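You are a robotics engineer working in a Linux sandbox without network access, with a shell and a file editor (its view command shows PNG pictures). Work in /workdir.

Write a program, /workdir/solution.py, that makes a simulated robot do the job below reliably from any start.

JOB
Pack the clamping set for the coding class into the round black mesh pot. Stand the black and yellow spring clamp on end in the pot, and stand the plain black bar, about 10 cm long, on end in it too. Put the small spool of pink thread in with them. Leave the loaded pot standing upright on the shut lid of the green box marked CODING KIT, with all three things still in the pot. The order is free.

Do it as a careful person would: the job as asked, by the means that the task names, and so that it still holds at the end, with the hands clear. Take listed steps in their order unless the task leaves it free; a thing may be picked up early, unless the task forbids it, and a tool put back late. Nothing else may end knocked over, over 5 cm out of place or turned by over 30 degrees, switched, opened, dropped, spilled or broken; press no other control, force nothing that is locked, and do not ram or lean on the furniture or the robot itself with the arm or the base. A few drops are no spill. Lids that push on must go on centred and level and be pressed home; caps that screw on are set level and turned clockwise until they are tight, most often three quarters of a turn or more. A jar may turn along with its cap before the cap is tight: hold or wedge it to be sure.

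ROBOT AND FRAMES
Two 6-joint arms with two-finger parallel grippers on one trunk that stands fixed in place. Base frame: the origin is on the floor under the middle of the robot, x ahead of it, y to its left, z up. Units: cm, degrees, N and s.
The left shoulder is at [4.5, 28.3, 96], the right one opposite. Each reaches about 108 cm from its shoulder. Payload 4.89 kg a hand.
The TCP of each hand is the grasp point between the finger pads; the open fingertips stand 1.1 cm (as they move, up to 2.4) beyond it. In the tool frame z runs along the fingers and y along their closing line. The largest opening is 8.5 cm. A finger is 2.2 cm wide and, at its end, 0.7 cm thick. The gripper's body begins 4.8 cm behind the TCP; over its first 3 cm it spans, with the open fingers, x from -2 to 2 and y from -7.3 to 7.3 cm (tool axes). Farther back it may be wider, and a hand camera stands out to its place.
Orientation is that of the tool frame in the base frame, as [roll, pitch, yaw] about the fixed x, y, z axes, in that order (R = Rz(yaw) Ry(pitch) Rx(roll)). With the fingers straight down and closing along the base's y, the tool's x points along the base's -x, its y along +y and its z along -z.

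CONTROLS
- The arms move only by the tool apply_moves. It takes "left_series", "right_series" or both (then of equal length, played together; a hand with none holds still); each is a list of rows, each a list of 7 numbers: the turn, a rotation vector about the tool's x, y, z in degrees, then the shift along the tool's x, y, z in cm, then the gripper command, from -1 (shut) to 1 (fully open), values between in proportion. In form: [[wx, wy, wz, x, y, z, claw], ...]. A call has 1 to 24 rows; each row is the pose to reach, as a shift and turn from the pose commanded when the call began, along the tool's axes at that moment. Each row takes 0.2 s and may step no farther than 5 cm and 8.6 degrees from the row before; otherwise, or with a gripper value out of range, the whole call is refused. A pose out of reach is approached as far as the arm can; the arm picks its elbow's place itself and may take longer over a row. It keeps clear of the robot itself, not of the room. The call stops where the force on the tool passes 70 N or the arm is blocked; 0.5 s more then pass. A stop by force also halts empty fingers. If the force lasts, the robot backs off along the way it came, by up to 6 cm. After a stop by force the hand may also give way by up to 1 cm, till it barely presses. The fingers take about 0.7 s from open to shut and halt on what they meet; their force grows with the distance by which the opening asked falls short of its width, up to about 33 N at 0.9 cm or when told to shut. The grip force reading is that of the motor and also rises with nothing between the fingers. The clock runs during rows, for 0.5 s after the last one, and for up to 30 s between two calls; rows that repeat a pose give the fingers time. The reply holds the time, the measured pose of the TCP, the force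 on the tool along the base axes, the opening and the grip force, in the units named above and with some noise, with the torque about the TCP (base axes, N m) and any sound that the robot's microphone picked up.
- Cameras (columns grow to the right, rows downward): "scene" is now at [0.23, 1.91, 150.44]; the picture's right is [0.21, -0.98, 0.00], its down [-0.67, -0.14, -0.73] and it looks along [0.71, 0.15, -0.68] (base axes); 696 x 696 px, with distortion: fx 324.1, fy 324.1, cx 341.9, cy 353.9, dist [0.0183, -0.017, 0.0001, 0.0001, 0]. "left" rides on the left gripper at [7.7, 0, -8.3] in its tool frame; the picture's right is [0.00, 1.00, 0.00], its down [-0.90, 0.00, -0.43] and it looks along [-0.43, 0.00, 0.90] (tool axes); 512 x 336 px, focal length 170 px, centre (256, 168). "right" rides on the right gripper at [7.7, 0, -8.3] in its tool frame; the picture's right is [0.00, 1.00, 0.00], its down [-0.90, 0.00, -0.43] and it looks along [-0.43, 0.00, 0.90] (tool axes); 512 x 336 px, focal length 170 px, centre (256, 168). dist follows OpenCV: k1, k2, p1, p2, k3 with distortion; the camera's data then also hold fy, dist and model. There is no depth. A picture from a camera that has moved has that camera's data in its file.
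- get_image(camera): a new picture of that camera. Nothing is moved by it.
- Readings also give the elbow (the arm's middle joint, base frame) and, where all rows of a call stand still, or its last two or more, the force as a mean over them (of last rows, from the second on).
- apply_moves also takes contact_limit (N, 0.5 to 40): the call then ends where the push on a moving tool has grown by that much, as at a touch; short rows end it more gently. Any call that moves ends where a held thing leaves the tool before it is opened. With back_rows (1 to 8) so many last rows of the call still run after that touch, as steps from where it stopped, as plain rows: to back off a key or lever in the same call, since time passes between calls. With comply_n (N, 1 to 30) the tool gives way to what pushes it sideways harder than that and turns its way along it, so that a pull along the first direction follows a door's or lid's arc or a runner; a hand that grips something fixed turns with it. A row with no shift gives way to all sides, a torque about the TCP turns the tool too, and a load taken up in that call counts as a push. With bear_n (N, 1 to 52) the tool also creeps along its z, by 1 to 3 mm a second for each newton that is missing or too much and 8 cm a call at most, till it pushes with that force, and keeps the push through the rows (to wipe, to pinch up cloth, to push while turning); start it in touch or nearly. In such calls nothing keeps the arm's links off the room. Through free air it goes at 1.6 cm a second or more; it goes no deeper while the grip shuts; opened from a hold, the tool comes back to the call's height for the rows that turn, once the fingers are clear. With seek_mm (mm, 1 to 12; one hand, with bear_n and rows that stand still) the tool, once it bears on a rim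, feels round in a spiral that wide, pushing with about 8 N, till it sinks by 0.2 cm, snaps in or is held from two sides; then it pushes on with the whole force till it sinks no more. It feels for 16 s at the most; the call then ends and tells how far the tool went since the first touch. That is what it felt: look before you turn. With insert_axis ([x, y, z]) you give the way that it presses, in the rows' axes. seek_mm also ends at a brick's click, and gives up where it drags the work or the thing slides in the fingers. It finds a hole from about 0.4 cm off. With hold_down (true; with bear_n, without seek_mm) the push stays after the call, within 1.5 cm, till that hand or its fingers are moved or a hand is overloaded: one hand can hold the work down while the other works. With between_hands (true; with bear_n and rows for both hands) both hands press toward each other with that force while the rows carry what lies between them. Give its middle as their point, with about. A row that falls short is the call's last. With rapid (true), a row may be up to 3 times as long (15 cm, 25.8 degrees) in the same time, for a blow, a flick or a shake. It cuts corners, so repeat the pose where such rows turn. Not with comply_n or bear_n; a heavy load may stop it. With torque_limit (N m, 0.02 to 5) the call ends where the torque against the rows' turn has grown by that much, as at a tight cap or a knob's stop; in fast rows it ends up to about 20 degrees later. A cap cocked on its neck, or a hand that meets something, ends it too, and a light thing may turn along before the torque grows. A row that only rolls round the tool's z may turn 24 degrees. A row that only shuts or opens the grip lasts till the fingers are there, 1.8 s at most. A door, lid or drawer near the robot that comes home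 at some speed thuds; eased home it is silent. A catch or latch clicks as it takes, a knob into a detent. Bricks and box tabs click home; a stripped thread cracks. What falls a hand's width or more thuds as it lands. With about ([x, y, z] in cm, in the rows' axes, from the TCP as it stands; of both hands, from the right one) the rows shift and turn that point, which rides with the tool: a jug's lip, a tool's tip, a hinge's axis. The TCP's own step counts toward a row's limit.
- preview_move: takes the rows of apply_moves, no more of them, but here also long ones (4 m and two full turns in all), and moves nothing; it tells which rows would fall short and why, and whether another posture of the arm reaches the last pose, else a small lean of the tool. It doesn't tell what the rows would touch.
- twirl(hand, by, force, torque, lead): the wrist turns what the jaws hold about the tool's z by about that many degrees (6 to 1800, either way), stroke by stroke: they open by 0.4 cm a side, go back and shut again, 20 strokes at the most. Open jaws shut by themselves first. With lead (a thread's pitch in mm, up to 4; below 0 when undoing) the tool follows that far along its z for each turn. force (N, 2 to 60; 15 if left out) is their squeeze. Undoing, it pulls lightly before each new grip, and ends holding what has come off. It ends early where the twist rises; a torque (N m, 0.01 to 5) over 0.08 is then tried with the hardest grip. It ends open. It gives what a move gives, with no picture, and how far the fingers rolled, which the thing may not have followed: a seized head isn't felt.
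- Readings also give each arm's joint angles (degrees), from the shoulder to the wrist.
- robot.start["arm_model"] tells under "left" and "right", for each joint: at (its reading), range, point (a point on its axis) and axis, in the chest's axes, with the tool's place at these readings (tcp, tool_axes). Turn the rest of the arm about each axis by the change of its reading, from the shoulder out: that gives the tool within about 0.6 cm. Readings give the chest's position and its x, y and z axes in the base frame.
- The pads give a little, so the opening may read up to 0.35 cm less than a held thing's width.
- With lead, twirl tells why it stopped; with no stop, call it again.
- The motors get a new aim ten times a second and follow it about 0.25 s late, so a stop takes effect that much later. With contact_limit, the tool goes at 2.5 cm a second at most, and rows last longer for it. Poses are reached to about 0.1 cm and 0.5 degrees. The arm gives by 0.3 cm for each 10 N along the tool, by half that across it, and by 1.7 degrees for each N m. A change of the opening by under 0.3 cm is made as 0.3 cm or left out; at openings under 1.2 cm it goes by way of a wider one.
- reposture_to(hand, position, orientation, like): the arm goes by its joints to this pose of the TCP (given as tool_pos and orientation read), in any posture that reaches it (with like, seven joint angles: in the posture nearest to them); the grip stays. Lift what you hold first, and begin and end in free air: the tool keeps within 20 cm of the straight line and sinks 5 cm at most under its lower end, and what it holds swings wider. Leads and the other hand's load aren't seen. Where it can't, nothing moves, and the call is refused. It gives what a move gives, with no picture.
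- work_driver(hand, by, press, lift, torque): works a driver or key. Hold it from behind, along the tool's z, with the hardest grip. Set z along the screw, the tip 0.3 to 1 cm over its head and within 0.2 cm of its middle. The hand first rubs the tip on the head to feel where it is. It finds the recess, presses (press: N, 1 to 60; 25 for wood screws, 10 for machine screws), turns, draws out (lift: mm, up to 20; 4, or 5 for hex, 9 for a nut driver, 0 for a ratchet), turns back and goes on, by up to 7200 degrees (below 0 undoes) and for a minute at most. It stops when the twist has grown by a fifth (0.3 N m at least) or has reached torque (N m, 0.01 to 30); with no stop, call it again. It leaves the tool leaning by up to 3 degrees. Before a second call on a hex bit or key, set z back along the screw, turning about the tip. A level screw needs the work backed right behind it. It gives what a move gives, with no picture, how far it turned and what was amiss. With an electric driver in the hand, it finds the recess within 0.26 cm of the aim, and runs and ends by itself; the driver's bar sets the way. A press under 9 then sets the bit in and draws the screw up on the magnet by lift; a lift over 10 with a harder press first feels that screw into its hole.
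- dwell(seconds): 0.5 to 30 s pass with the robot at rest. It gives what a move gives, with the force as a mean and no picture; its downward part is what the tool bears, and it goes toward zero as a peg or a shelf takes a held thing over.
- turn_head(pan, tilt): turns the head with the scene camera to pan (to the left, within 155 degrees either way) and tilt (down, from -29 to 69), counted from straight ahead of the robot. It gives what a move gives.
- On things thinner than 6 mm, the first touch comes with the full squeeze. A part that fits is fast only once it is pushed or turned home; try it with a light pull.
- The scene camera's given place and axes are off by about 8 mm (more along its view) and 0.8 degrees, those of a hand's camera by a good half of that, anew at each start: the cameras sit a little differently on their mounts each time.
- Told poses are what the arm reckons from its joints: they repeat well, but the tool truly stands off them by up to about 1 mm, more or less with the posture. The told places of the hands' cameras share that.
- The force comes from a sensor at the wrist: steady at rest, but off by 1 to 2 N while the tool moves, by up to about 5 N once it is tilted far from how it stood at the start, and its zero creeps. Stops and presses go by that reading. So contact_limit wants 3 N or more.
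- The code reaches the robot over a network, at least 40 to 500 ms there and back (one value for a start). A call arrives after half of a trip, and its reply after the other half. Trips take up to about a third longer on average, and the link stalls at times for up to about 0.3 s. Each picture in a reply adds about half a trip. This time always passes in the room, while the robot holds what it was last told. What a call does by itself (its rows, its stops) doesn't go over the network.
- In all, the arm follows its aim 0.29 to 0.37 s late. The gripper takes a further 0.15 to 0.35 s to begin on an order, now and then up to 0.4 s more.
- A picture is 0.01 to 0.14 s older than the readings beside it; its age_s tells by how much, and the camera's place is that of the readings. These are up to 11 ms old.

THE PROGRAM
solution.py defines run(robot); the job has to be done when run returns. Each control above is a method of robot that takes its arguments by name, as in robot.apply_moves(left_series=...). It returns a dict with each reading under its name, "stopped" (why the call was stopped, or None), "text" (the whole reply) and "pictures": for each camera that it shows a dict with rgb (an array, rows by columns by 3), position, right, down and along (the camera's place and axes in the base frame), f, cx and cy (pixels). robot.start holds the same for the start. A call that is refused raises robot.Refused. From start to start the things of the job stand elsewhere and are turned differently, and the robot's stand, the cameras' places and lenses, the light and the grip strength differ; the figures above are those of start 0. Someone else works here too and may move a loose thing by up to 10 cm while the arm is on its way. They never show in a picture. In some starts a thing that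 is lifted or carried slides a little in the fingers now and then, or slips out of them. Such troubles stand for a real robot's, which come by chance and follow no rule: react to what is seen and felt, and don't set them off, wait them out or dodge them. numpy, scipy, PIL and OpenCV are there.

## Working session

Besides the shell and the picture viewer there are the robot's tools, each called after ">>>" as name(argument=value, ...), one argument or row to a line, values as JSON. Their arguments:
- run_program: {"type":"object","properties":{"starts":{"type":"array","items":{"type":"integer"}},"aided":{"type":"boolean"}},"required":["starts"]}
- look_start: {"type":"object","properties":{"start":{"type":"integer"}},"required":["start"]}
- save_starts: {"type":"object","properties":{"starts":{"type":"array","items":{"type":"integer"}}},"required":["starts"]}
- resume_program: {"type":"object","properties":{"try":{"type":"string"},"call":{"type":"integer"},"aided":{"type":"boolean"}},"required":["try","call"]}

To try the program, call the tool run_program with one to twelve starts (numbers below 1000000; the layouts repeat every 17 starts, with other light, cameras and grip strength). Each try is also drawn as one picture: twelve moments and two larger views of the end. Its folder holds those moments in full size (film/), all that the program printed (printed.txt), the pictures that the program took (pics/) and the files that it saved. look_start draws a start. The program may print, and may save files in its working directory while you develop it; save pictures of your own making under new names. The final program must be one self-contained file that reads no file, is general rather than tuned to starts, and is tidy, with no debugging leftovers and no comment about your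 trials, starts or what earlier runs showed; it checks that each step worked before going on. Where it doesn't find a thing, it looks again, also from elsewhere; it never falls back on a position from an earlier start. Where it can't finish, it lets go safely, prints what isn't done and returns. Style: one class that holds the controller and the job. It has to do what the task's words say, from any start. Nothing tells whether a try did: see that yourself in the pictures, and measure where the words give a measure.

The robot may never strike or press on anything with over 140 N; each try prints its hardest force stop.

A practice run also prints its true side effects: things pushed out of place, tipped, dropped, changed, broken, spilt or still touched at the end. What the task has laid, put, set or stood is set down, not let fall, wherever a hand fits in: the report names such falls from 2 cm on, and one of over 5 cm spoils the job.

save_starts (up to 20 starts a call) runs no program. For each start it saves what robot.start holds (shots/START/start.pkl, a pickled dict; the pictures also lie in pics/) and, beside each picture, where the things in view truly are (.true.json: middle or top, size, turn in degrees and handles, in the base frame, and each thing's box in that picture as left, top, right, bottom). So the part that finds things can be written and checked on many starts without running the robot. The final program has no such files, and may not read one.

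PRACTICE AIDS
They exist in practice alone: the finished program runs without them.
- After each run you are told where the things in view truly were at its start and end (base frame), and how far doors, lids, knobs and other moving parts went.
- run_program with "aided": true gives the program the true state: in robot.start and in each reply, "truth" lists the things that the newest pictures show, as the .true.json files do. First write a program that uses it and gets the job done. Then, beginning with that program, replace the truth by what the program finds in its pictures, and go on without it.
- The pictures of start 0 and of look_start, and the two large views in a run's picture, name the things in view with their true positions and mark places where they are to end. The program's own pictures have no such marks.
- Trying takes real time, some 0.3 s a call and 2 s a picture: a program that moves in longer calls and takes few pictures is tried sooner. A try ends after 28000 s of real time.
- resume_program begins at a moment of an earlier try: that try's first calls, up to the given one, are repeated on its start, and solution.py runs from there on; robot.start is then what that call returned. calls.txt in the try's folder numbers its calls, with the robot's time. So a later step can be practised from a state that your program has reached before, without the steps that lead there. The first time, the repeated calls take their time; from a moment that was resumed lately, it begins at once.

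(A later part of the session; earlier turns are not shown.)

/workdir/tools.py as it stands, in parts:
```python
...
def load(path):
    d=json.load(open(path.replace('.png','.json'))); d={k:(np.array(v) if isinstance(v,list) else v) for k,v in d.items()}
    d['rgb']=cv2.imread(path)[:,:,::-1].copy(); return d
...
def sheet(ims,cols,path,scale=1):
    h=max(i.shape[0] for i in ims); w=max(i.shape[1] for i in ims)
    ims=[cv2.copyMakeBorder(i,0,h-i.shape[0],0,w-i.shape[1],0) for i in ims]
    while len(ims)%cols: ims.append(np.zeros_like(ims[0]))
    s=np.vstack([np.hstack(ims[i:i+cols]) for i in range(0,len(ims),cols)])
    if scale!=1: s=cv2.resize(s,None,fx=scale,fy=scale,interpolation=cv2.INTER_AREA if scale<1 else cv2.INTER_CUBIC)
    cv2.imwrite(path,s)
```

View /workdir/v/a.png

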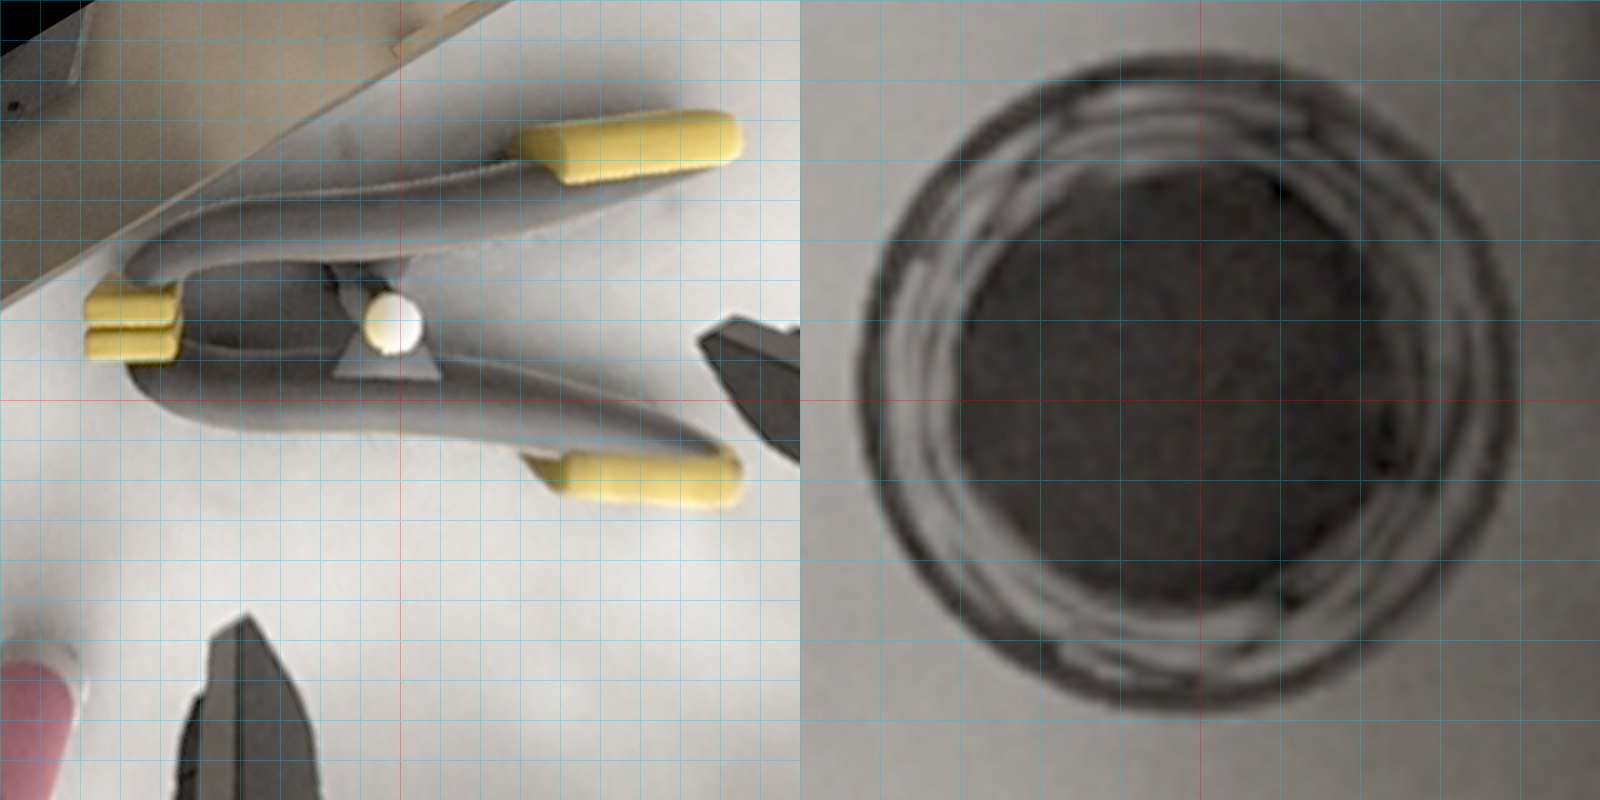

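```bash
cd /workdir
cat > base.py <<'EOF'
import numpy as np, pickle, cv2
from scipy.spatial.transform import Rotation

UP = np.array([0., 0., 1.])
SIDE = {'left': 1, 'right': -1}

def frame(position=(0, 0, 0), **turns):
    T = np.eye(4)
    for axis, angle in turns.items():
        T[:3, :3] = T[:3, :3] @ Rotation.from_euler(axis, angle, degrees=True).as_matrix()
    T[:3, 3] = position
    return T

def tool(position, heading=0., tilt=0., flip=False):
    return frame(position, z=heading, y=180 - tilt) @ frame(z=180 * flip)

def shifted(T, d):
    return frame(d) @ T

class Base:
    def __init__(s, robot):
        s.robot = robot; s.state = robot.start; s.claw = {'left': 1., 'right': 1.}; s.log = []
        s.aim = {h: s.pose(h) for h in SIDE}
        s.truth = {t['name']: t for t in robot.start.get('truth', [])}
    def pose(s, h):
        T = frame(s.state[h + '_tool_pos']); T[:3, :3] = Rotation.from_euler('xyz', s.state[h + '_orientation'], degrees=True).as_matrix()
        return T
    def ik(s, h, T):
        sd = SIDE[h]; z = T[:3, 2]; W = T[:3, 3] - 24.2 * z - [6, 42 * sd, 96]
        rho = np.hypot(*W[:2])
        if rho < 20: return None
        phi = np.arctan2(W[1], W[0]) + np.arcsin(sd * 13.4 / rho)
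        r = np.array([np.cos(phi), np.sin(phi), 0]); n = np.cross(UP, r)
        beta = np.arctan2(-z @ r, -z[2]); a6 = np.cos(beta) * r - np.sin(beta) * UP
        V = W - 10 * a6; x, y = V @ r, V[2]
        c = (x * x + y * y - 42.5 ** 2 - 39.2 ** 2) / (2 * 42.5 * 39.2)
        if abs(c) > 1: return None
        q4 = np.arccos(c); q2 = np.arctan2(x, y) - np.arctan2(39.2 * np.sin(q4), 42.5 + 39.2 * c)
        q7 = -sd * np.arctan2(np.cross(-a6, T[:3, 0]) @ z, -a6 @ T[:3, 0])
        return np.degrees([-sd * phi, q2, q4, q2 + q4 - beta, np.pi / 2 + sd * np.arcsin(z @ n), q7])
    def fk(s, h, q):
        sd = SIDE[h]
        T = frame([6, 42 * sd, 96], z=-sd * q[0], y=q[1]) @ frame([0, 0, 42.5], y=q[2]) @ frame([0, 0, 39.2], y=-q[3])
        T = T @ frame([10, -13.4 * sd, 0], x=sd * (q[4] - 90), y=180, z=-sd * q[5])
        return T @ frame([0, 0, 24.2])
    def play(s, h, poses, claw=None, **opts):
        if claw is not None: s.claw[h] = claw
        for i in range(0, len(poses), 24):
            part = poses[i:i + 24]; inv = np.linalg.inv(s.aim[h]); rows = []
            for T in part:
                D = inv @ T
                rows.append([*map(float, Rotation.from_matrix(D[:3, :3]).as_rotvec(degrees=True)), *map(float, D[:3, 3]), float(s.claw[h])])
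            s.state = s.robot.apply_moves(**{h + '_series': rows}, **opts)
            D = np.linalg.inv(part[-1]) @ s.pose(h)
            print(h, 't', s.state['time'], 'at', s.state[h + '_tool_pos'], 'err', np.round(s.pose(h)[:3, 3] - part[-1][:3, 3], 2), np.round(Rotation.from_matrix(D[:3, :3]).as_rotvec(degrees=True), 1), 'F', s.state[h + '_contact_force'], 'op', s.state[h + '_opening'], s.state[h + '_grasp_force'], s.state['stopped'] or '', [l for l in s.state['text'].split('\n') if 'sound' in l or 'heard' in l] or '')
            if s.state['stopped']:
                s.aim[h] = s.pose(h); return False
            s.aim[h] = part[-1]
        return True
    def line(s, h, T, step=3., turn=7., claw=None, **opts):
        A = s.aim[h]; w = Rotation.from_matrix(A[:3, :3].T @ T[:3, :3]).as_rotvec(); d = T[:3, 3] - A[:3, 3]
        n = max(1, int(np.ceil(max(np.degrees(np.linalg.norm(w)) / turn, np.linalg.norm(d) / step))))
        poses = []
        for k in np.arange(1, n + 1) / n:
            P = frame(A[:3, 3] + k * d); P[:3, :3] = A[:3, :3] @ Rotation.from_rotvec(k * w).as_matrix(); poses.append(P)
        return s.play(h, poses, claw, **opts)
    def travel(s, h, T, step=4., turn=7.5, claw=None):
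        a, b = s.ik(h, s.aim[h]), s.ik(h, T); n = 1
        while True:
            P = [s.fk(h, a + (b - a) * k / n) for k in range(n + 1)]
            D = [np.linalg.inv(p) @ q for p, q in zip(P, P[1:])]
            worst = max(max(np.linalg.norm(d[:3, 3]) / step, np.degrees(Rotation.from_matrix(d[:3, :3]).magnitude()) / turn) for d in D)
            if worst <= 1: break
            n = max(n + 1, int(n * worst))
        return s.play(h, P[1:], claw)
    def jaws(s, h, width):
        return s.play(h, [s.aim[h]], float(np.clip(width / 4.25 - 1, -1, 1)))
    def look(s, c, tag=''):
        r = s.robot.get_image(camera=c); s.state = r
        for t in r.get('truth', []): s.truth[t['name']] = t
        s.log.append((tag, c, r))
        return r['pictures'][c]
    def show(s, *names):
        for n in names: t = s.truth[n]; print('   TRUTH', n, t['centre'], 'yaw', t['yaw'], 'tilt', t['tilt'], t['foot_top_z'], t.get('handles', ''))
EOF
python3 -c "
from base import *
class R: pass
r=R(); r.start=pickle.load(open('shots/0/start.pkl','rb')); b=Base(r)
print(b.ik('left',tool([60,9,92],0,50)), b.ik('right',tool([58.9,-5.3,87.3])), b.ik('right',b.pose('right')))
for h in SIDE:
  T=tool([60,9,92],20,50,True); print(np.abs(b.fk(h,b.ik(h,T))-T).max())
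"
cat > exp1.py <<'EOF'
def run(robot):
    j = Base(robot); L, R = 'left', 'right'
    # gripper profile seen by the other camera
    j.travel(R, tool([45, -35, 120]))
    j.travel(L, tool([55, 22, 112], 90))
    j.travel(R, tool([50, -2, 112], 90, 55, True))
    for w in (8.5, 2.8):
        j.jaws(L, w); j.look(R, 'profile')
    j.travel(L, tool([55, 22, 112], 0)); j.look(R, 'profile')
    j.travel(R, tool([40, -35, 120]))
    # spool
    pot = np.array(j.truth['pen pot']['centre']); sp = np.array(j.truth['thread spool']['centre'])
    hd, tilt = -45, 15
    j.travel(L, tool([sp[0], sp[1], 100], hd, tilt)); j.jaws(L, 5); j.look(L); j.show('thread spool', 'pen pot')
    sp = np.array(j.truth['thread spool']['centre'])
    G = tool([sp[0], sp[1], 85.8 - 0.7], hd, tilt) @ frame([0, 0, -2.39])
    j.line(L, shifted(G, [0, 0, 3])); j.line(L, G, 1); j.jaws(L, 0); j.look(L, 'spool grip')
    j.line(L, shifted(G, [0, 0, 14]), 2); j.look(L, 'spool lifted'); j.show('thread spool', 'pen pot')
    pot = np.array(j.truth['pen pot']['centre'])
    u = np.array([np.cos(np.radians(hd)), np.sin(np.radians(hd)), 0])
    d = np.append((pot + 1.9 * u - sp)[:2], 0)
    j.line(L, shifted(G, d + [0, 0, 14])); j.look(L, 'above'); j.show('thread spool')
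    j.line(L, shifted(G, d + [0, 0, 6]), 1)
    j.line(L, shifted(G, d), 0.3, contact_limit=3)
    j.look(L, 'in'); j.show('thread spool', 'pen pot'); j.look('scene')
    j.line(L, shifted(j.aim[L], [0, 0, .3]), 1)
    j.jaws(L, 3.4); j.look(L, 'released'); j.show('thread spool', 'pen pot')
    j.line(L, shifted(j.aim[L], [0, 0, 14]), 1); j.look(L, 'after'); j.show('thread spool', 'pen pot')
    pickle.dump(j.log, open('log.pkl', 'wb'))
EOF
cat base.py exp1.py > solution.py
```

```text
[ 26.88178892  27.16891644 121.65512118 195.57250238 110.26532233
  18.04809149] [ 22.73886917  28.66765476  95.10322209 123.77087684  90.
  22.73886917] [32.05540585  1.66924852 62.6415303  64.22602528 89.94692611 32.05536659]
3.552713678800501e-15
1.4210854715202004e-14
```

>>> run_program(
  starts=[0],
  aided=true,
)

```text
start 0: the program ran to its end; ended at 55 s after 30 calls; force stops 0; side effects: none; picture: runs/003_start0/film.png
truly, at the start (base frame, cm): thread spool middle [53.9, 17.3, 83.6], turned -173.0 degrees; pen pot middle [68.0, 9.0, 86.4], turned 110.0 degrees; spring clamp middle [51.9, 29.7, 82.7], turned -121.0 degrees; black spacer bar middle [58.9, -5.3, 82.4], turned -159.0 degrees; kit box middle [92.0, 11.3, 103.4], turned -91.0 degrees
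truly, at the end (base frame, cm): thread spool middle [69.4, 7.5, 84.0], turned -177.0 degrees; pen pot middle [68.4, 8.7, 86.4], turned 106.0 degrees; spring clamp middle [51.9, 29.7, 82.7], turned -121.0 degrees; black spacer bar middle [58.9, -5.3, 82.4], turned -159.0 degrees; kit box middle [92.0, 11.3, 103.4], turned -91.0 degrees; science class set lid middle [90.1, 8.5, 100.3], turned to -0.0 degrees (shut 0.0, open 130.0); kit box middle [90.2, 8.5, 97.1], turned -92.0 degrees; coding kit lid middle [92.0, 11.3, 106.6], turned to -0.0 degrees (shut 0.0, open 130.0); motors kit lid middle [91.0, 5.2, 94.0], turned to -0.0 degrees (shut 0.0, open 130.0); first circuits lid middle [87.0, 4.4, 87.7], turned to -0.0 degrees (shut 0.0, open 130.0); kit box middle [91.0, 5.2, 90.8], turned -90.0 degrees; kit box middle [87.0, 4.4, 84.5], turned -86.0 degrees; spray bottle middle [82.8, 31.1, 95.0], turned 110.0 degrees; light sensor pouch middle [49.9, -37.0, 82.2], turned -119.0 degrees; lamp pouch middle [45.6, -45.2, 82.3], turned -48.0 degrees; beeper pouch middle [51.6, -49.8, 82.2], turned -30.0 degrees
truly, parts that move: spray bottle trigger turns from 0 (shut) to 20 (open) degrees: -0 at the start, -0 to -0 on the way, -0 at the end; coding kit lid turns from 0 (shut) to 130 (open) degrees: -0 at the start, -0 to -0 on the way, -0 at the end; science class set lid turns from 0 (shut) to 130 (open) degrees: -0 at the start, -0 to -0 on the way, -0 at the end; motors kit lid turns from 0 (shut) to 130 (open) degrees: -0 at the start, -0 to -0 on the way, -0 at the end; first circuits lid turns from 0 (shut) to 130 (open) degrees: -0 at the start, -0 to -0 on the way, -0 at the end
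0.  -0.2] F [-0.1, -0.5, 0.2] op 2.85 0.1  
left t 18.5 at [54.95, 21.98, 112.01] err [-0.05 -0.02  0.01] [ 0.2  0.  -0. ] F [-0.1, -0.1, 0.2] op 2.85 0.1  
right t 23.1 at [39.95, -35.02, 120.06] err [-0.05 -0.02  0.06] [-0.3 -0.2 -0. ] F [0.3, 0.0, -0.3] op 8.51 0.0  
left t 25.5 at [53.86, 17.28, 99.97] err [-0.04 -0.02 -0.03] [-0.2  0.1 -0.2] F [-0.4, 0.1, 0.7] op 2.85 0.0  
left t 27.3 at [53.88, 17.3, 99.98] err [-0.02  0.   -0.02] [0.1 0.1 0.2] F [-0.5, 0.4, 0.3] op 5.03 0.1  
   TRUTH thread spool [53.9, 17.3, 83.6] yaw -173.0 tilt 0 [81.5, 85.8] 
   TRUTH pen pot [68.0, 9.0, 86.4] yaw 110.0 tilt 0 [81.5, 91.3] 
left t 29.6 at [53.46, 17.75, 90.4] err [-0.    0.01 -0.01] [0.1 0.1 0.2] F [0.0, 0.2, 0.8] op 5.03 0.1  
left t 31.2 at [53.45, 17.74, 87.44] err [-0.01  0.    0.03] [0.1 0.1 0.2] F [-0.4, -0.2, 0.7] op 5.03 0.1  
left t 33.6 at [53.44, 17.72, 87.37] err [-0.02 -0.02 -0.04] [0.1 0.1 0.2] F [-0.5, 0.2, 0.7] op 2.81 32.8  
left t 36.5 at [53.4, 17.74, 101.45] err [-0.06  0.    0.04] [0.1 0.1 0.2] F [-0.3, 0.0, -0.2] op 2.81 33.2  
   TRUTH thread spool [53.9, 17.3, 97.7] yaw -173.0 tilt 0 [95.5, 99.9] 
   TRUTH pen pot [68.0, 9.0, 86.4] yaw 110.0 tilt 0 [81.5, 91.3] 
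left t 39.4 at [68.84, 8.05, 101.42] err [-0.07 -0.04  0.01] [0.1 0.1 0.3] F [-0.3, 0.0, 0.6] op 2.81 33.1  
   TRUTH thread spool [69.3, 7.7, 97.7] yaw -173.0 tilt 0 [95.5, 99.9] 
left t 42.5 at [68.88, 8.05, 93.4] err [-0.03 -0.04 -0.01] [0.1 0.1 0.2] F [0.0, 0.2, 0.4] op 2.81 32.3  
left t 46.4 at [68.86, 8.12, 89.64] err [-0.05  0.03  2.23] [-0.   0.1  0.2] F [-0.8, -0.4, 1.4] op 2.81 32.5 stopped in row 15 (left hand): the force on the tool changed by as much as was asked; the commanded pose now lies on the row's line, as far along as the tool got 
   TRUTH thread spool [69.4, 7.7, 85.9] yaw -173.0 tilt 0 [83.8, 88.1] 
   TRUTH pen pot [68.0, 9.0, 86.4] yaw 110.0 tilt 0 [81.5, 91.3] 
left t 48.7 at [68.87, 8.11, 89.98] err [ 0.01 -0.01  0.04] [0.1 0.  0. ] F [-0.1, 0.1, 0.0] op 2.81 32.6  
left t 50.3 at [68.86, 8.11, 89.97] err [ 0.   -0.01  0.03] [0.1 0.  0. ] F [-0.4, -0.1, 0.3] op 3.44 0.2  
   TRUTH thread spool [69.4, 7.5, 84.0] yaw -177.0 tilt 0 [81.9, 86.2] 
   TRUTH pen pot [68.4, 8.7, 86.4] yaw 106.0 tilt 0 [81.5, 91.3] 
left t 54.6 at [68.85, 8.12, 103.95] err [-0.01  0.    0.01] [0.1 0.  0. ] F [-0.6, 0.5, -0.5] op 3.44 0.1  
   TRUTH thread spool [69.4, 7.5, 84.0] yaw -177.0 tilt 0 [81.9, 86.2] 
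   TRUTH pen pot [68.4, 8.7, 86.4] yaw 106.0 tilt 0 [81.5, 91.3]
```

```bash
cd /workdir; cat > vlog.py <<'EOF'
import sys; from tools import *
L=pickle.load(open(f'runs/{sys.argv[1]}/log.pkl','rb')); cols=int(sys.argv[2]); sc=float(sys.argv[3]); idx=[int(a) for a in sys.argv[4:]] or range(len(L))
ims=[]
for i in idx:
    tag,c,r=L[i]; im=r['pictures'][c]['rgb'][:,:,::-1]
    if c=='scene': im=im[200:536,100:612]
    im=(255*(im/255.)**0.7).astype(np.uint8); im=cv2.resize(im,None,fx=sc,fy=sc,interpolation=cv2.INTER_CUBIC)
    cv2.putText(im,f'{i} {c} {tag}',(5,18),0,.6,(0,0,255),2); ims.append(im)
sheet(ims,cols,'v/a.png')
EOF
python3 vlog.py 003_start0 3 1.2 0 1 2 4 5 6 7 9 10
```

```text
(no output)
```

View /workdir/v/a.png

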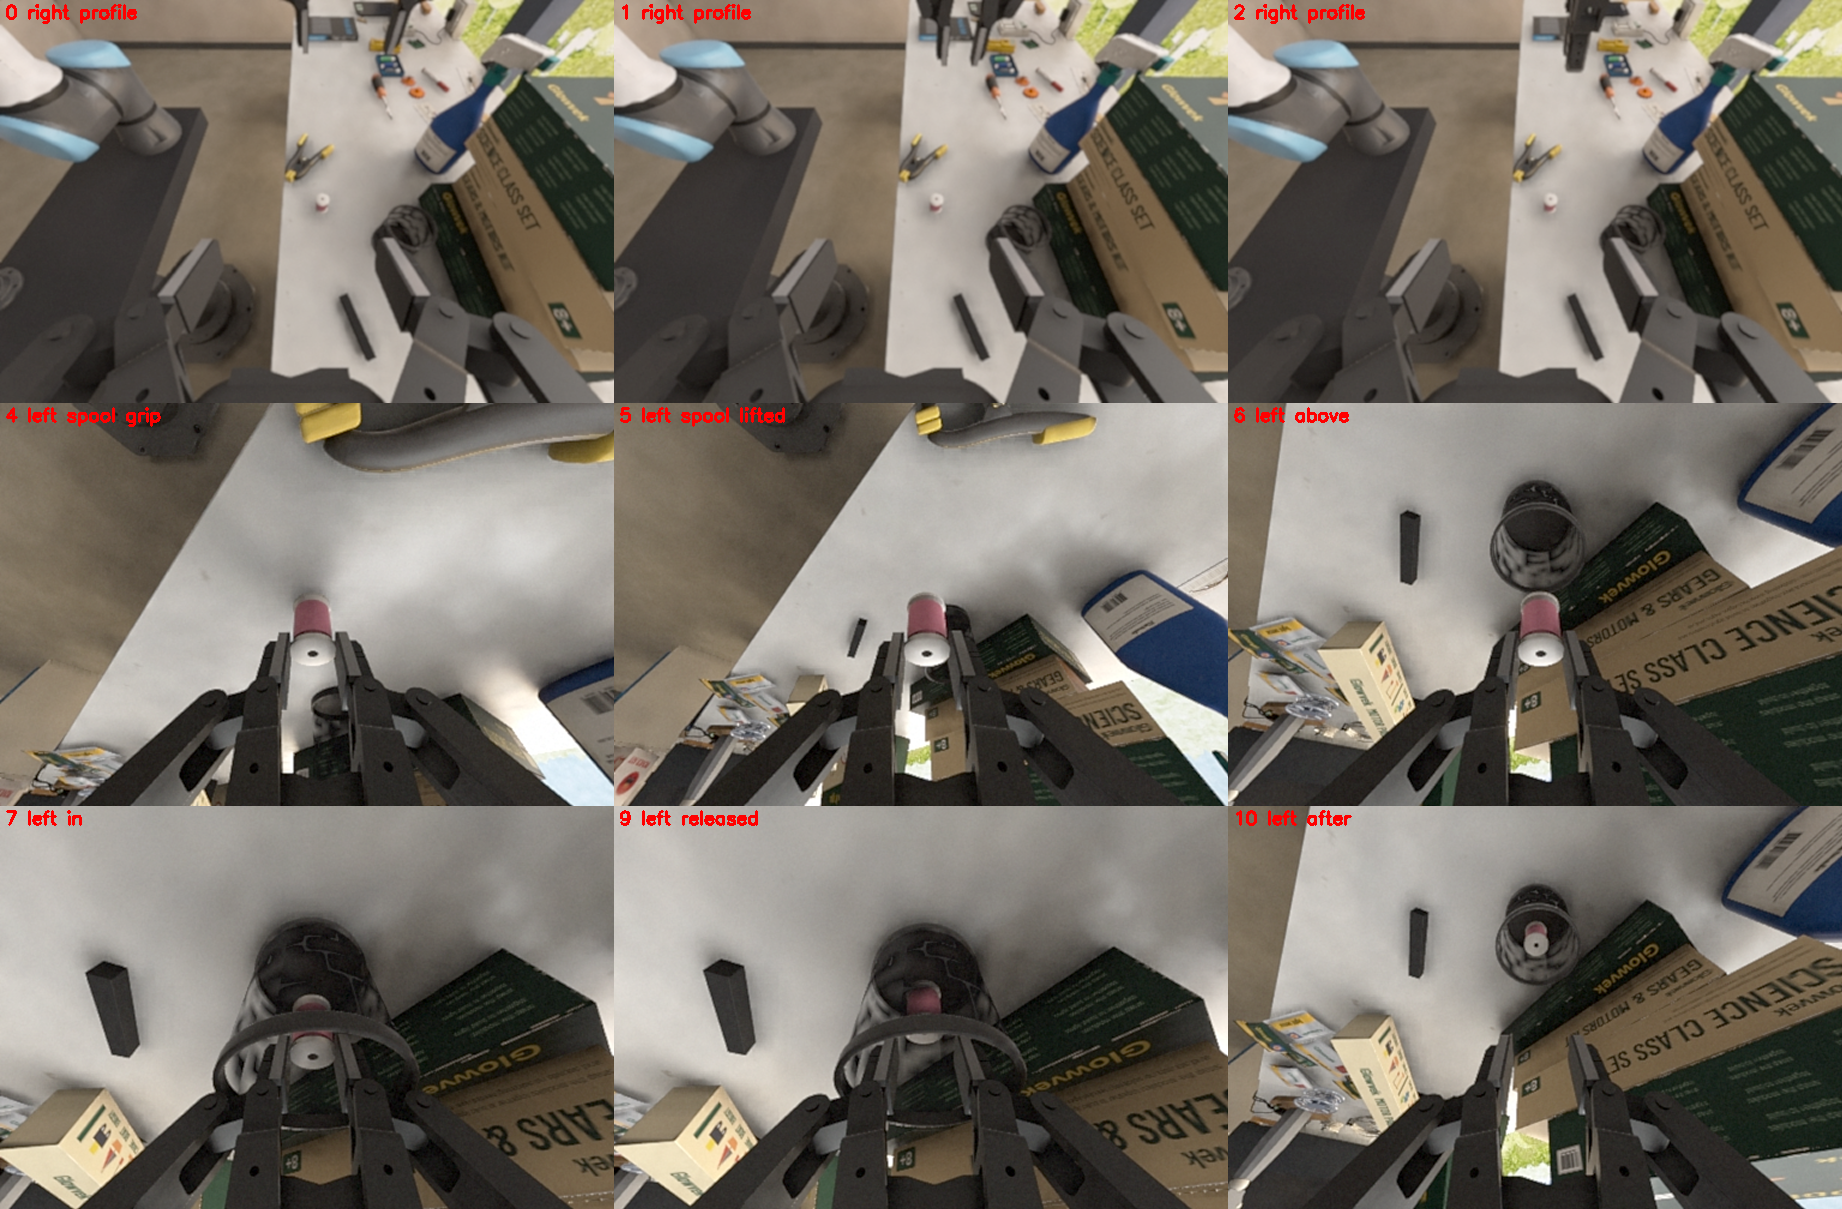

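```bash
cd /workdir; tail -3 runs/003_start0/calls.txt; cat > exp2.py <<'EOF'
def unit(a): return np.array([np.cos(np.radians(a)), np.sin(np.radians(a)), 0])
def run(robot):
    j = Base(robot); L, R = 'left', 'right'
    j.travel(L, tool([40, 40, 115])); j.look('scene'); j.jaws(R, 4.5)
    j.travel(R, tool([55, -8, 105])); j.look(R); j.show('black spacer bar')
    b = j.truth['black spacer bar']; hd = (b['yaw'] + 90) % 180
    B = frame(b['centre'], z=hd)       # x toward the future foot
    H = frame([-5 + 1.3, 0, 0.13]) @ tool([0, 0, 0], 0, 45, True) @ frame([0, 0, -2.4])
    G = B @ H
    print(j.ik(R, G))
    j.travel(R, shifted(G, [0, 0, 12])); j.look(R); j.show('black spacer bar')
    b = j.truth['black spacer bar']; hd = (b['yaw'] + 90) % 180
    G = frame(b['centre'], z=hd) @ H
    j.line(R, shifted(G, [0, 0, 3]))
    j.line(R, G, 1, contact_limit=6); j.jaws(R, 0); j.look(R, 'bar grip'); j.show('black spacer bar')
    j.line(R, shifted(G, [0, 0, 20]), 2); j.look(R, 'bar up'); j.show('black spacer bar')
    print(robot.dwell(seconds=1)['right_contact_force'])
    pot = np.array(j.truth['pen pot']['centre'])
    P = frame(pot + 2.2 * unit(40) + [0, 0, 86.9 - 86.4], z=40, y=90, x=180) @ H
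    print(j.ik(R, P))
    j.travel(R, shifted(P, [0, 0, 13]), 3); j.look(R, 'bar above'); j.show('black spacer bar', 'pen pot')
    j.line(R, shifted(P, [0, 0, 1]), 1.5)
    j.line(R, shifted(P, [0, 0, -.5]), .15, contact_limit=3); j.look(R, 'bar in'); j.show('black spacer bar', 'pen pot')
    j.jaws(R, 2.4); j.line(R, shifted(j.aim[R] @ frame([0, 0, -3]), [0, 0, 2]), 1); j.look(R, 'released'); j.show('black spacer bar', 'pen pot')
    j.line(R, shifted(j.aim[R], [0, 0, 8]))
    j.travel(R, tool([66, 9, 102], 20, -10)); j.look(R, 'top'); j.show('black spacer bar', 'pen pot', 'thread spool')
    j.travel(R, tool([40, -35, 115]))
    # clamp
    c = j.truth['spring clamp']; C = frame(c['centre'], z=c['yaw']) @ frame([7.6, -2.0, 0])   # nose, x out of the nose
    j.jaws(L, 4.5)
    j.travel(L, tool([C[0, 3] + 6, C[1, 3] + 6, 96], -31, -25)); j.look(L, 'clamp top'); j.show('spring clamp')
    c = j.truth['spring clamp']; C = frame(c['centre'], z=c['yaw']) @ frame([7.6, -2.0, 0])
    for flip_side in (1,):
        H = frame([-12.3, 3.55, -1.2 + .25 + 1.1 * np.sin(np.radians(35))], z=-12) @ tool([0, 0, 0], 0, 35, True) @ frame([0, 0, -2.4])
    G = C @ H; print(j.ik(L, G))
    j.travel(L, shifted(G, [0, 0, 10])); j.line(L, shifted(G, [0, 0, 3])); j.look(L, 'clamp pre')
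    j.line(L, G, 1, contact_limit=6); j.jaws(L, 0); j.look(L, 'clamp grip'); j.show('spring clamp')
    c = j.truth['spring clamp']; C = frame(c['centre'], z=c['yaw']) @ frame([7.6, -2.0, 0]); H = np.linalg.inv(C) @ j.aim[L]
    j.line(L, shifted(G, [0, 0, 22]), 2); j.look(L, 'clamp up'); j.show('spring clamp')
    print(robot.dwell(seconds=1)['left_contact_force'])
    pot = np.array(j.truth['pen pot']['centre'])
    P = frame(pot - 1.7 * unit(0) + [0, 0, 82.0 - 86.4], z=0, y=90 + 4, x=180) @ H
    print(j.ik(L, P))
    j.travel(L, shifted(P, [0, 0, 13]), 3); j.look(L, 'clamp above'); j.show('spring clamp', 'pen pot')
    j.line(L, shifted(P, [0, 0, 3]), .5, contact_limit=3); j.look(L, 'clamp mid'); j.show('spring clamp', 'pen pot')
    j.line(L, shifted(P, [0, 0, -.7]), .2, contact_limit=3); j.look(L, 'clamp in'); j.show('spring clamp', 'pen pot', 'black spacer bar', 'thread spool')
    j.jaws(L, 3.2); j.line(L, shifted(j.aim[L] @ frame([0, 0, -4]), [0, 0, 2]), 1); j.look(L, 'released'); j.show('spring clamp', 'pen pot', 'black spacer bar', 'thread spool')
    j.line(L, shifted(j.aim[L], [0, 0, 8]))
    j.travel(L, tool([66, 9, 104], 0, -10)); j.look(L, 'top'); j.show('spring clamp', 'pen pot', 'black spacer bar', 'thread spool')
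    pickle.dump(j.log, open('log.pkl', 'wb'))
EOF
cat base.py exp2.py > solution.py
```

```text
28 50.6 s get_image
29 54.6 s apply_moves
30 55.0 s get_image
```

>>> resume_program(
  try="003_start0",
  call=30,
  aided=true,
)

```text
start 0: the program ran to its end; ended at 152 s after 50 calls; force stops 0; side effects: none; picture: runs/004_start0/film.png
truly, at the start (base frame, cm): thread spool middle [53.9, 17.3, 83.6], turned -173.0 degrees; pen pot middle [68.0, 9.0, 86.4], turned 110.0 degrees; spring clamp middle [51.9, 29.7, 82.7], turned -121.0 degrees; black spacer bar middle [58.9, -5.3, 82.4], turned -159.0 degrees; kit box middle [92.0, 11.3, 103.4], turned -91.0 degrees
truly, at the end (base frame, cm): thread spool middle [69.5, 7.7, 84.0], turned -178.0 degrees; pen pot middle [68.2, 8.9, 86.4], turned 105.0 degrees; spring clamp middle [67.3, 6.7, 89.5], turned 175.0 degrees; black spacer bar middle [70.0, 10.2, 86.9], turned -51.0 degrees; kit box middle [92.0, 11.3, 103.4], turned -91.0 degrees; science class set lid middle [90.1, 8.5, 100.3], turned to -0.0 degrees (shut 0.0, open 130.0); kit box middle [90.2, 8.5, 97.1], turned -92.0 degrees; spray bottle trigger middle [84.0, 27.7, 104.0], turned to -0.0 degrees (shut 0.0, open 20.0); coding kit lid middle [92.0, 11.3, 106.6], turned to -0.0 degrees (shut 0.0, open 130.0); first circuits lid middle [87.0, 4.4, 87.7], turned to -0.0 degrees (shut 0.0, open 130.0); motors kit lid middle [91.0, 5.2, 94.0], turned to -0.0 degrees (shut 0.0, open 130.0); kit box middle [91.0, 5.2, 90.8], turned -90.0 degrees; kit box middle [87.0, 4.4, 84.5], turned -86.0 degrees; spray bottle middle [82.8, 31.1, 95.0], turned 110.0 degrees; light sensor pouch middle [49.9, -37.0, 82.2], turned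 -119.0 degrees; lamp pouch middle [45.6, -45.2, 82.3], turned -48.0 degrees
truly, parts that move: spray bottle trigger turns from 0 (shut) to 20 (open) degrees: -0 at the start, -0 to -0 on the way, -0 at the end; coding kit lid turns from 0 (shut) to 130 (open) degrees: -0 at the start, -0 to -0 on the way, -0 at the end; science class set lid turns from 0 (shut) to 130 (open) degrees: -0 at the start, -0 to -0 on the way, -0 at the end; motors kit lid turns from 0 (shut) to 130 (open) degrees: -0 at the start, -0 to -0 on the way, -0 at the end; first circuits lid turns from 0 (shut) to 130 (open) degrees: -0 at the start, -0 to -0 on the way, -0 at the end
, 33.4, 82.8]]
left t 124.0 at [56.56, 33.89, 106.32] err [-0.03 -0.05 -0.03] [ 0.2 -0.2  0. ] F [-1.0, 0.5, -1.2] op 1.48 33.1  
   TRUTH spring clamp [52.4, 29.1, 104.6] yaw -119.0 tilt 3 [103.3, 105.9] [[52.2, 33.4, 104.7]]
[-1.4, 0.2, -0.9]
[ 30.64352633  31.03031332 105.92870658 181.32490295 121.07079276
  10.04512162]
left t 130.9 at [66.02, 5.33, 108.97] err [-0.   -0.05  0.03] [ 0.1  0.1 -0.4] F [1.1, 1.2, -1.2] op 1.48 32.4  
   TRUTH spring clamp [67.3, 6.7, 102.7] yaw -175.0 tilt 86 [95.0, 110.3] [[67.4, 8.9, 106.3]]
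   TRUTH pen pot [68.4, 8.7, 86.4] yaw 106.0 tilt 0 [81.5, 91.3] 
left t 136.4 at [66.05, 5.34, 99.02] err [ 0.03 -0.04  0.08] [ 0.1  0.1 -0.2] F [1.4, 0.3, -0.7] op 1.48 32.8  
   TRUTH spring clamp [67.3, 6.7, 92.7] yaw 180.0 tilt 86 [85.0, 100.3] [[67.5, 8.9, 96.3]]
   TRUTH pen pot [68.3, 8.7, 86.4] yaw 105.0 tilt 0 [81.5, 91.3] 
left t 141.8 at [66.06, 5.34, 95.86] err [ 0.04 -0.04  0.62] [-0.1  0.1 -0.1] F [1.1, 1.1, 0.2] op 1.48 32.8 stopped in row 19 (left hand): the force on the tool changed by as much as was asked; the commanded pose now lies on the row's line, as far along as the tool got 
   TRUTH spring clamp [67.3, 6.7, 89.5] yaw 179.0 tilt 86 [81.9, 97.2] [[67.5, 8.9, 93.2]]
   TRUTH pen pot [68.2, 8.9, 86.4] yaw 105.0 tilt 0 [81.5, 91.3] 
   TRUTH black spacer bar [70.0, 10.2, 86.9] yaw -51.0 tilt 90 [81.9, 91.9] 
   TRUTH thread spool [69.5, 7.7, 84.0] yaw -178.0 tilt 0 [81.9, 86.2] 
left t 144.0 at [66.05, 5.34, 95.86] err [-0.01  0.    0.  ] [ 0. -0.  0.] F [1.2, 1.2, 0.1] op 3.15 0.1  
left t 146.1 at [62.92, 4.74, 100.32] err [-0.03 -0.04  0.01] [ 0. -0.  0.] F [1.6, 1.3, -0.3] op 3.15 0.0  
   TRUTH spring clamp [67.3, 6.7, 89.5] yaw 175.0 tilt 86 [81.9, 97.2] [[67.4, 8.9, 93.2]]
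   TRUTH pen pot [68.2, 8.9, 86.4] yaw 105.0 tilt 0 [81.5, 91.3] 
   TRUTH black spacer bar [70.0, 10.2, 86.9] yaw -51.0 tilt 90 [81.9, 91.9] 
   TRUTH thread spool [69.5, 7.7, 84.0] yaw -178.0 tilt 0 [81.9, 86.2] 
left t 148.2 at [62.9, 4.81, 108.33] err [-0.05  0.03  0.02] [-0.   0.1  0. ] F [1.3, 1.0, -0.2] op 3.15 0.1  
left t 151.3 at [65.91, 9.01, 103.98] err [-0.09  0.01 -0.02] [ 0.2 -0.3  0.2] F [0.0, -0.2, -0.2] op 3.15 0.1  
   TRUTH spring clamp [67.3, 6.7, 89.5] yaw 175.0 tilt 86 [81.9, 97.2] [[67.4, 8.9, 93.2]]
   TRUTH pen pot [68.2, 8.9, 86.4] yaw 105.0 tilt 0 [81.5, 91.3] 
   TRUTH black spacer bar [70.0, 10.2, 86.9] yaw -51.0 tilt 90 [81.9, 91.9] 
   TRUTH thread spool [69.5, 7.7, 84.0] yaw -178.0 tilt 0 [81.9, 86.2]
```

```bash
cd /workdir; head -42 runs/004_start0/printed.txt | cut -c1-190 | grep -v 'pen pot'; python3 vlog.py 004_start0 3 1.2 3 4 5 6 8 9 11 13 14 15 16 17
```

```text
left t 59.0 at [39.93, 39.95, 114.87] err [-0.07 -0.05 -0.13] [ 0.2 -0.3 -0.2] F [0.1, -0.6, 0.3] op 8.51 0.1  
right t 61.4 at [40.01, -34.99, 120.01] err [0. 0. 0.] [-0. -0. -0.] F [0.7, 0.8, 0.1] op 4.51 0.1  
right t 64.6 at [54.95, -7.94, 105.05] err [-0.05  0.06  0.05] [ 0.2  0.1 -0.2] F [0.5, 0.8, -0.9] op 4.51 0.0  
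   TRUTH black spacer bar [58.9, -5.3, 82.4] yaw -159.0 tilt 0 [81.5, 83.3] 
[  2.13859129  33.64068545  99.82677668 115.55247362  47.99946907
  64.21343785]
right t 68.6 at [60.82, -10.33, 96.29] err [-0.01  0.01  0.06] [-0.  -0.1  0.1] F [-0.8, 0.6, 1.0] op 4.51 0.1  
   TRUTH black spacer bar [58.9, -5.3, 82.4] yaw -159.0 tilt 0 [81.5, 83.3] 
right t 70.7 at [60.84, -10.3, 87.25] err [0.01 0.04 0.02] [-0.   0.   0.1] F [-0.3, 0.6, 0.8] op 4.51 0.1  
right t 72.9 at [60.81, -10.3, 84.27] err [-0.02  0.04  0.04] [-0.  -0.1  0.1] F [-0.4, -0.1, 1.3] op 4.51 0.0  
right t 74.7 at [60.81, -10.4, 84.28] err [-0.02 -0.06  0.05] [-0.  -0.1  0.1] F [-0.4, 0.2, 1.4] op 1.59 32.1  
   TRUTH black spacer bar [58.9, -5.4, 82.4] yaw -159.0 tilt 0 [81.5, 83.3] 
right t 78.2 at [60.78, -10.31, 104.29] err [-0.05  0.03  0.06] [-0.  -0.2  0.1] F [-0.8, -0.3, 0.2] op 1.59 32.8  
   TRUTH black spacer bar [58.9, -5.3, 102.4] yaw -159.0 tilt 0 [101.5, 103.3] 
[-0.7, -0.3, 0.1]
[ 26.70516644  38.53109718  94.62396451 177.37690693  80.6417123
  -9.4856771 ]
right t 85.6 at [68.66, 8.9, 105.25] err [-0.03 -0.04 -0.05] [ 0.  -0.  -0.1] F [-0.7, -0.5, -1.0] op 1.59 32.7  
   TRUTH black spacer bar [70.2, 10.1, 100.0] yaw -50.0 tilt 90 [95.0, 105.0] 
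right t 88.9 at [68.68, 8.92, 93.29] err [-0.01 -0.02 -0.01] [-0.  0.  0.] F [-0.7, -1.7, -0.8] op 1.59 33.1  
right t 91.8 at [68.72, 8.95, 92.25] err [0.03 0.01 0.45] [-0.  0.  0.] F [-0.7, -0.6, 0.3] op 1.59 33.3 stopped in row 10 (right hand): the force on the tool changed by as much as was asked
   TRUTH black spacer bar [70.2, 10.1, 86.9] yaw -50.0 tilt 90 [81.9, 91.9] 
right t 93.9 at [68.72, 8.95, 92.25] err [0. 0. 0.] [ 0.  -0.  -0.1] F [-0.6, -0.9, 0.0] op 2.41 0.1  
right t 96.0 at [67.02, 7.55, 96.38] err [-0.07 -0.04  0.01] [ 0. -0.  0.] F [-1.2, -0.7, -0.6] op 2.41 0.1  
   TRUTH black spacer bar [70.2, 10.1, 86.9] yaw -50.0 tilt 90 [81.9, 91.9] 
right t 98.2 at [67.05, 7.58, 104.36] err [-0.04 -0.01 -0.01] [ 0. -0.  0.] F [-0.8, -0.5, -0.6] op 2.41 0.1  
right t 100.8 at [65.99, 9.04, 101.98] err [-0.01  0.04 -0.02] [ 0.1 -0.1 -0.1] F [1.2, 0.9, -0.3] op 2.41 0.0  
   TRUTH black spacer bar [70.2, 10.1, 86.9] yaw -50.0 tilt 90 [81.9, 91.9] 
   TRUTH thread spool [69.4, 7.5, 84.0] yaw -177.0 tilt 0 [81.9, 86.2] 
right t 106.2 at [39.92, -35.03, 114.97] err [-0.08 -0.03 -0.03] [-0.2 -0.3  0.2] F [0.6, 0.8, -0.8] op 2.41 0.0  
left t 107.9 at [39.92, 39.93, 114.88] err [-0.08 -0.07 -0.12] [ 0.2 -0.1 -0.1] F [-0.2, -0.3, 0.2] op 4.51 0.0  
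left t 110.5 at [52.21, 30.06, 95.89] err [-0.06 -0.16 -0.11] [ 0.1 -0.1  0.1] F [0.3, -0.7, -0.4] op 4.51 0.1  
   TRUTH spring clamp [51.9, 29.7, 82.7] yaw -121.0 tilt 2 [81.4, 84.1] [[51.9, 33.9, 82.6]]
[-14.87700575  27.17067696 101.58468793  98.08692476  72.24227656
  27.21727239]
left t 114.2 at [56.52, 33.86, 94.33] err [-0.07 -0.08 -0.02] [ 0.3 -0.2 -0.1] F [-1.2, 0.0, -0.1] op 4.51 0.0  
left t 115.8 at [56.54, 33.84, 87.28] err [-0.05 -0.1  -0.07] [ 0.2 -0.  -0. ] F [-0.9, 0.6, 0.8] op 4.51 0.0  
left t 118.5 at [56.59, 33.88, 84.33] err [ 0.   -0.06 -0.02] [ 0.2 -0.  -0. ] F [-1.0, 0.1, 0.8] op 4.51 0.0  
```

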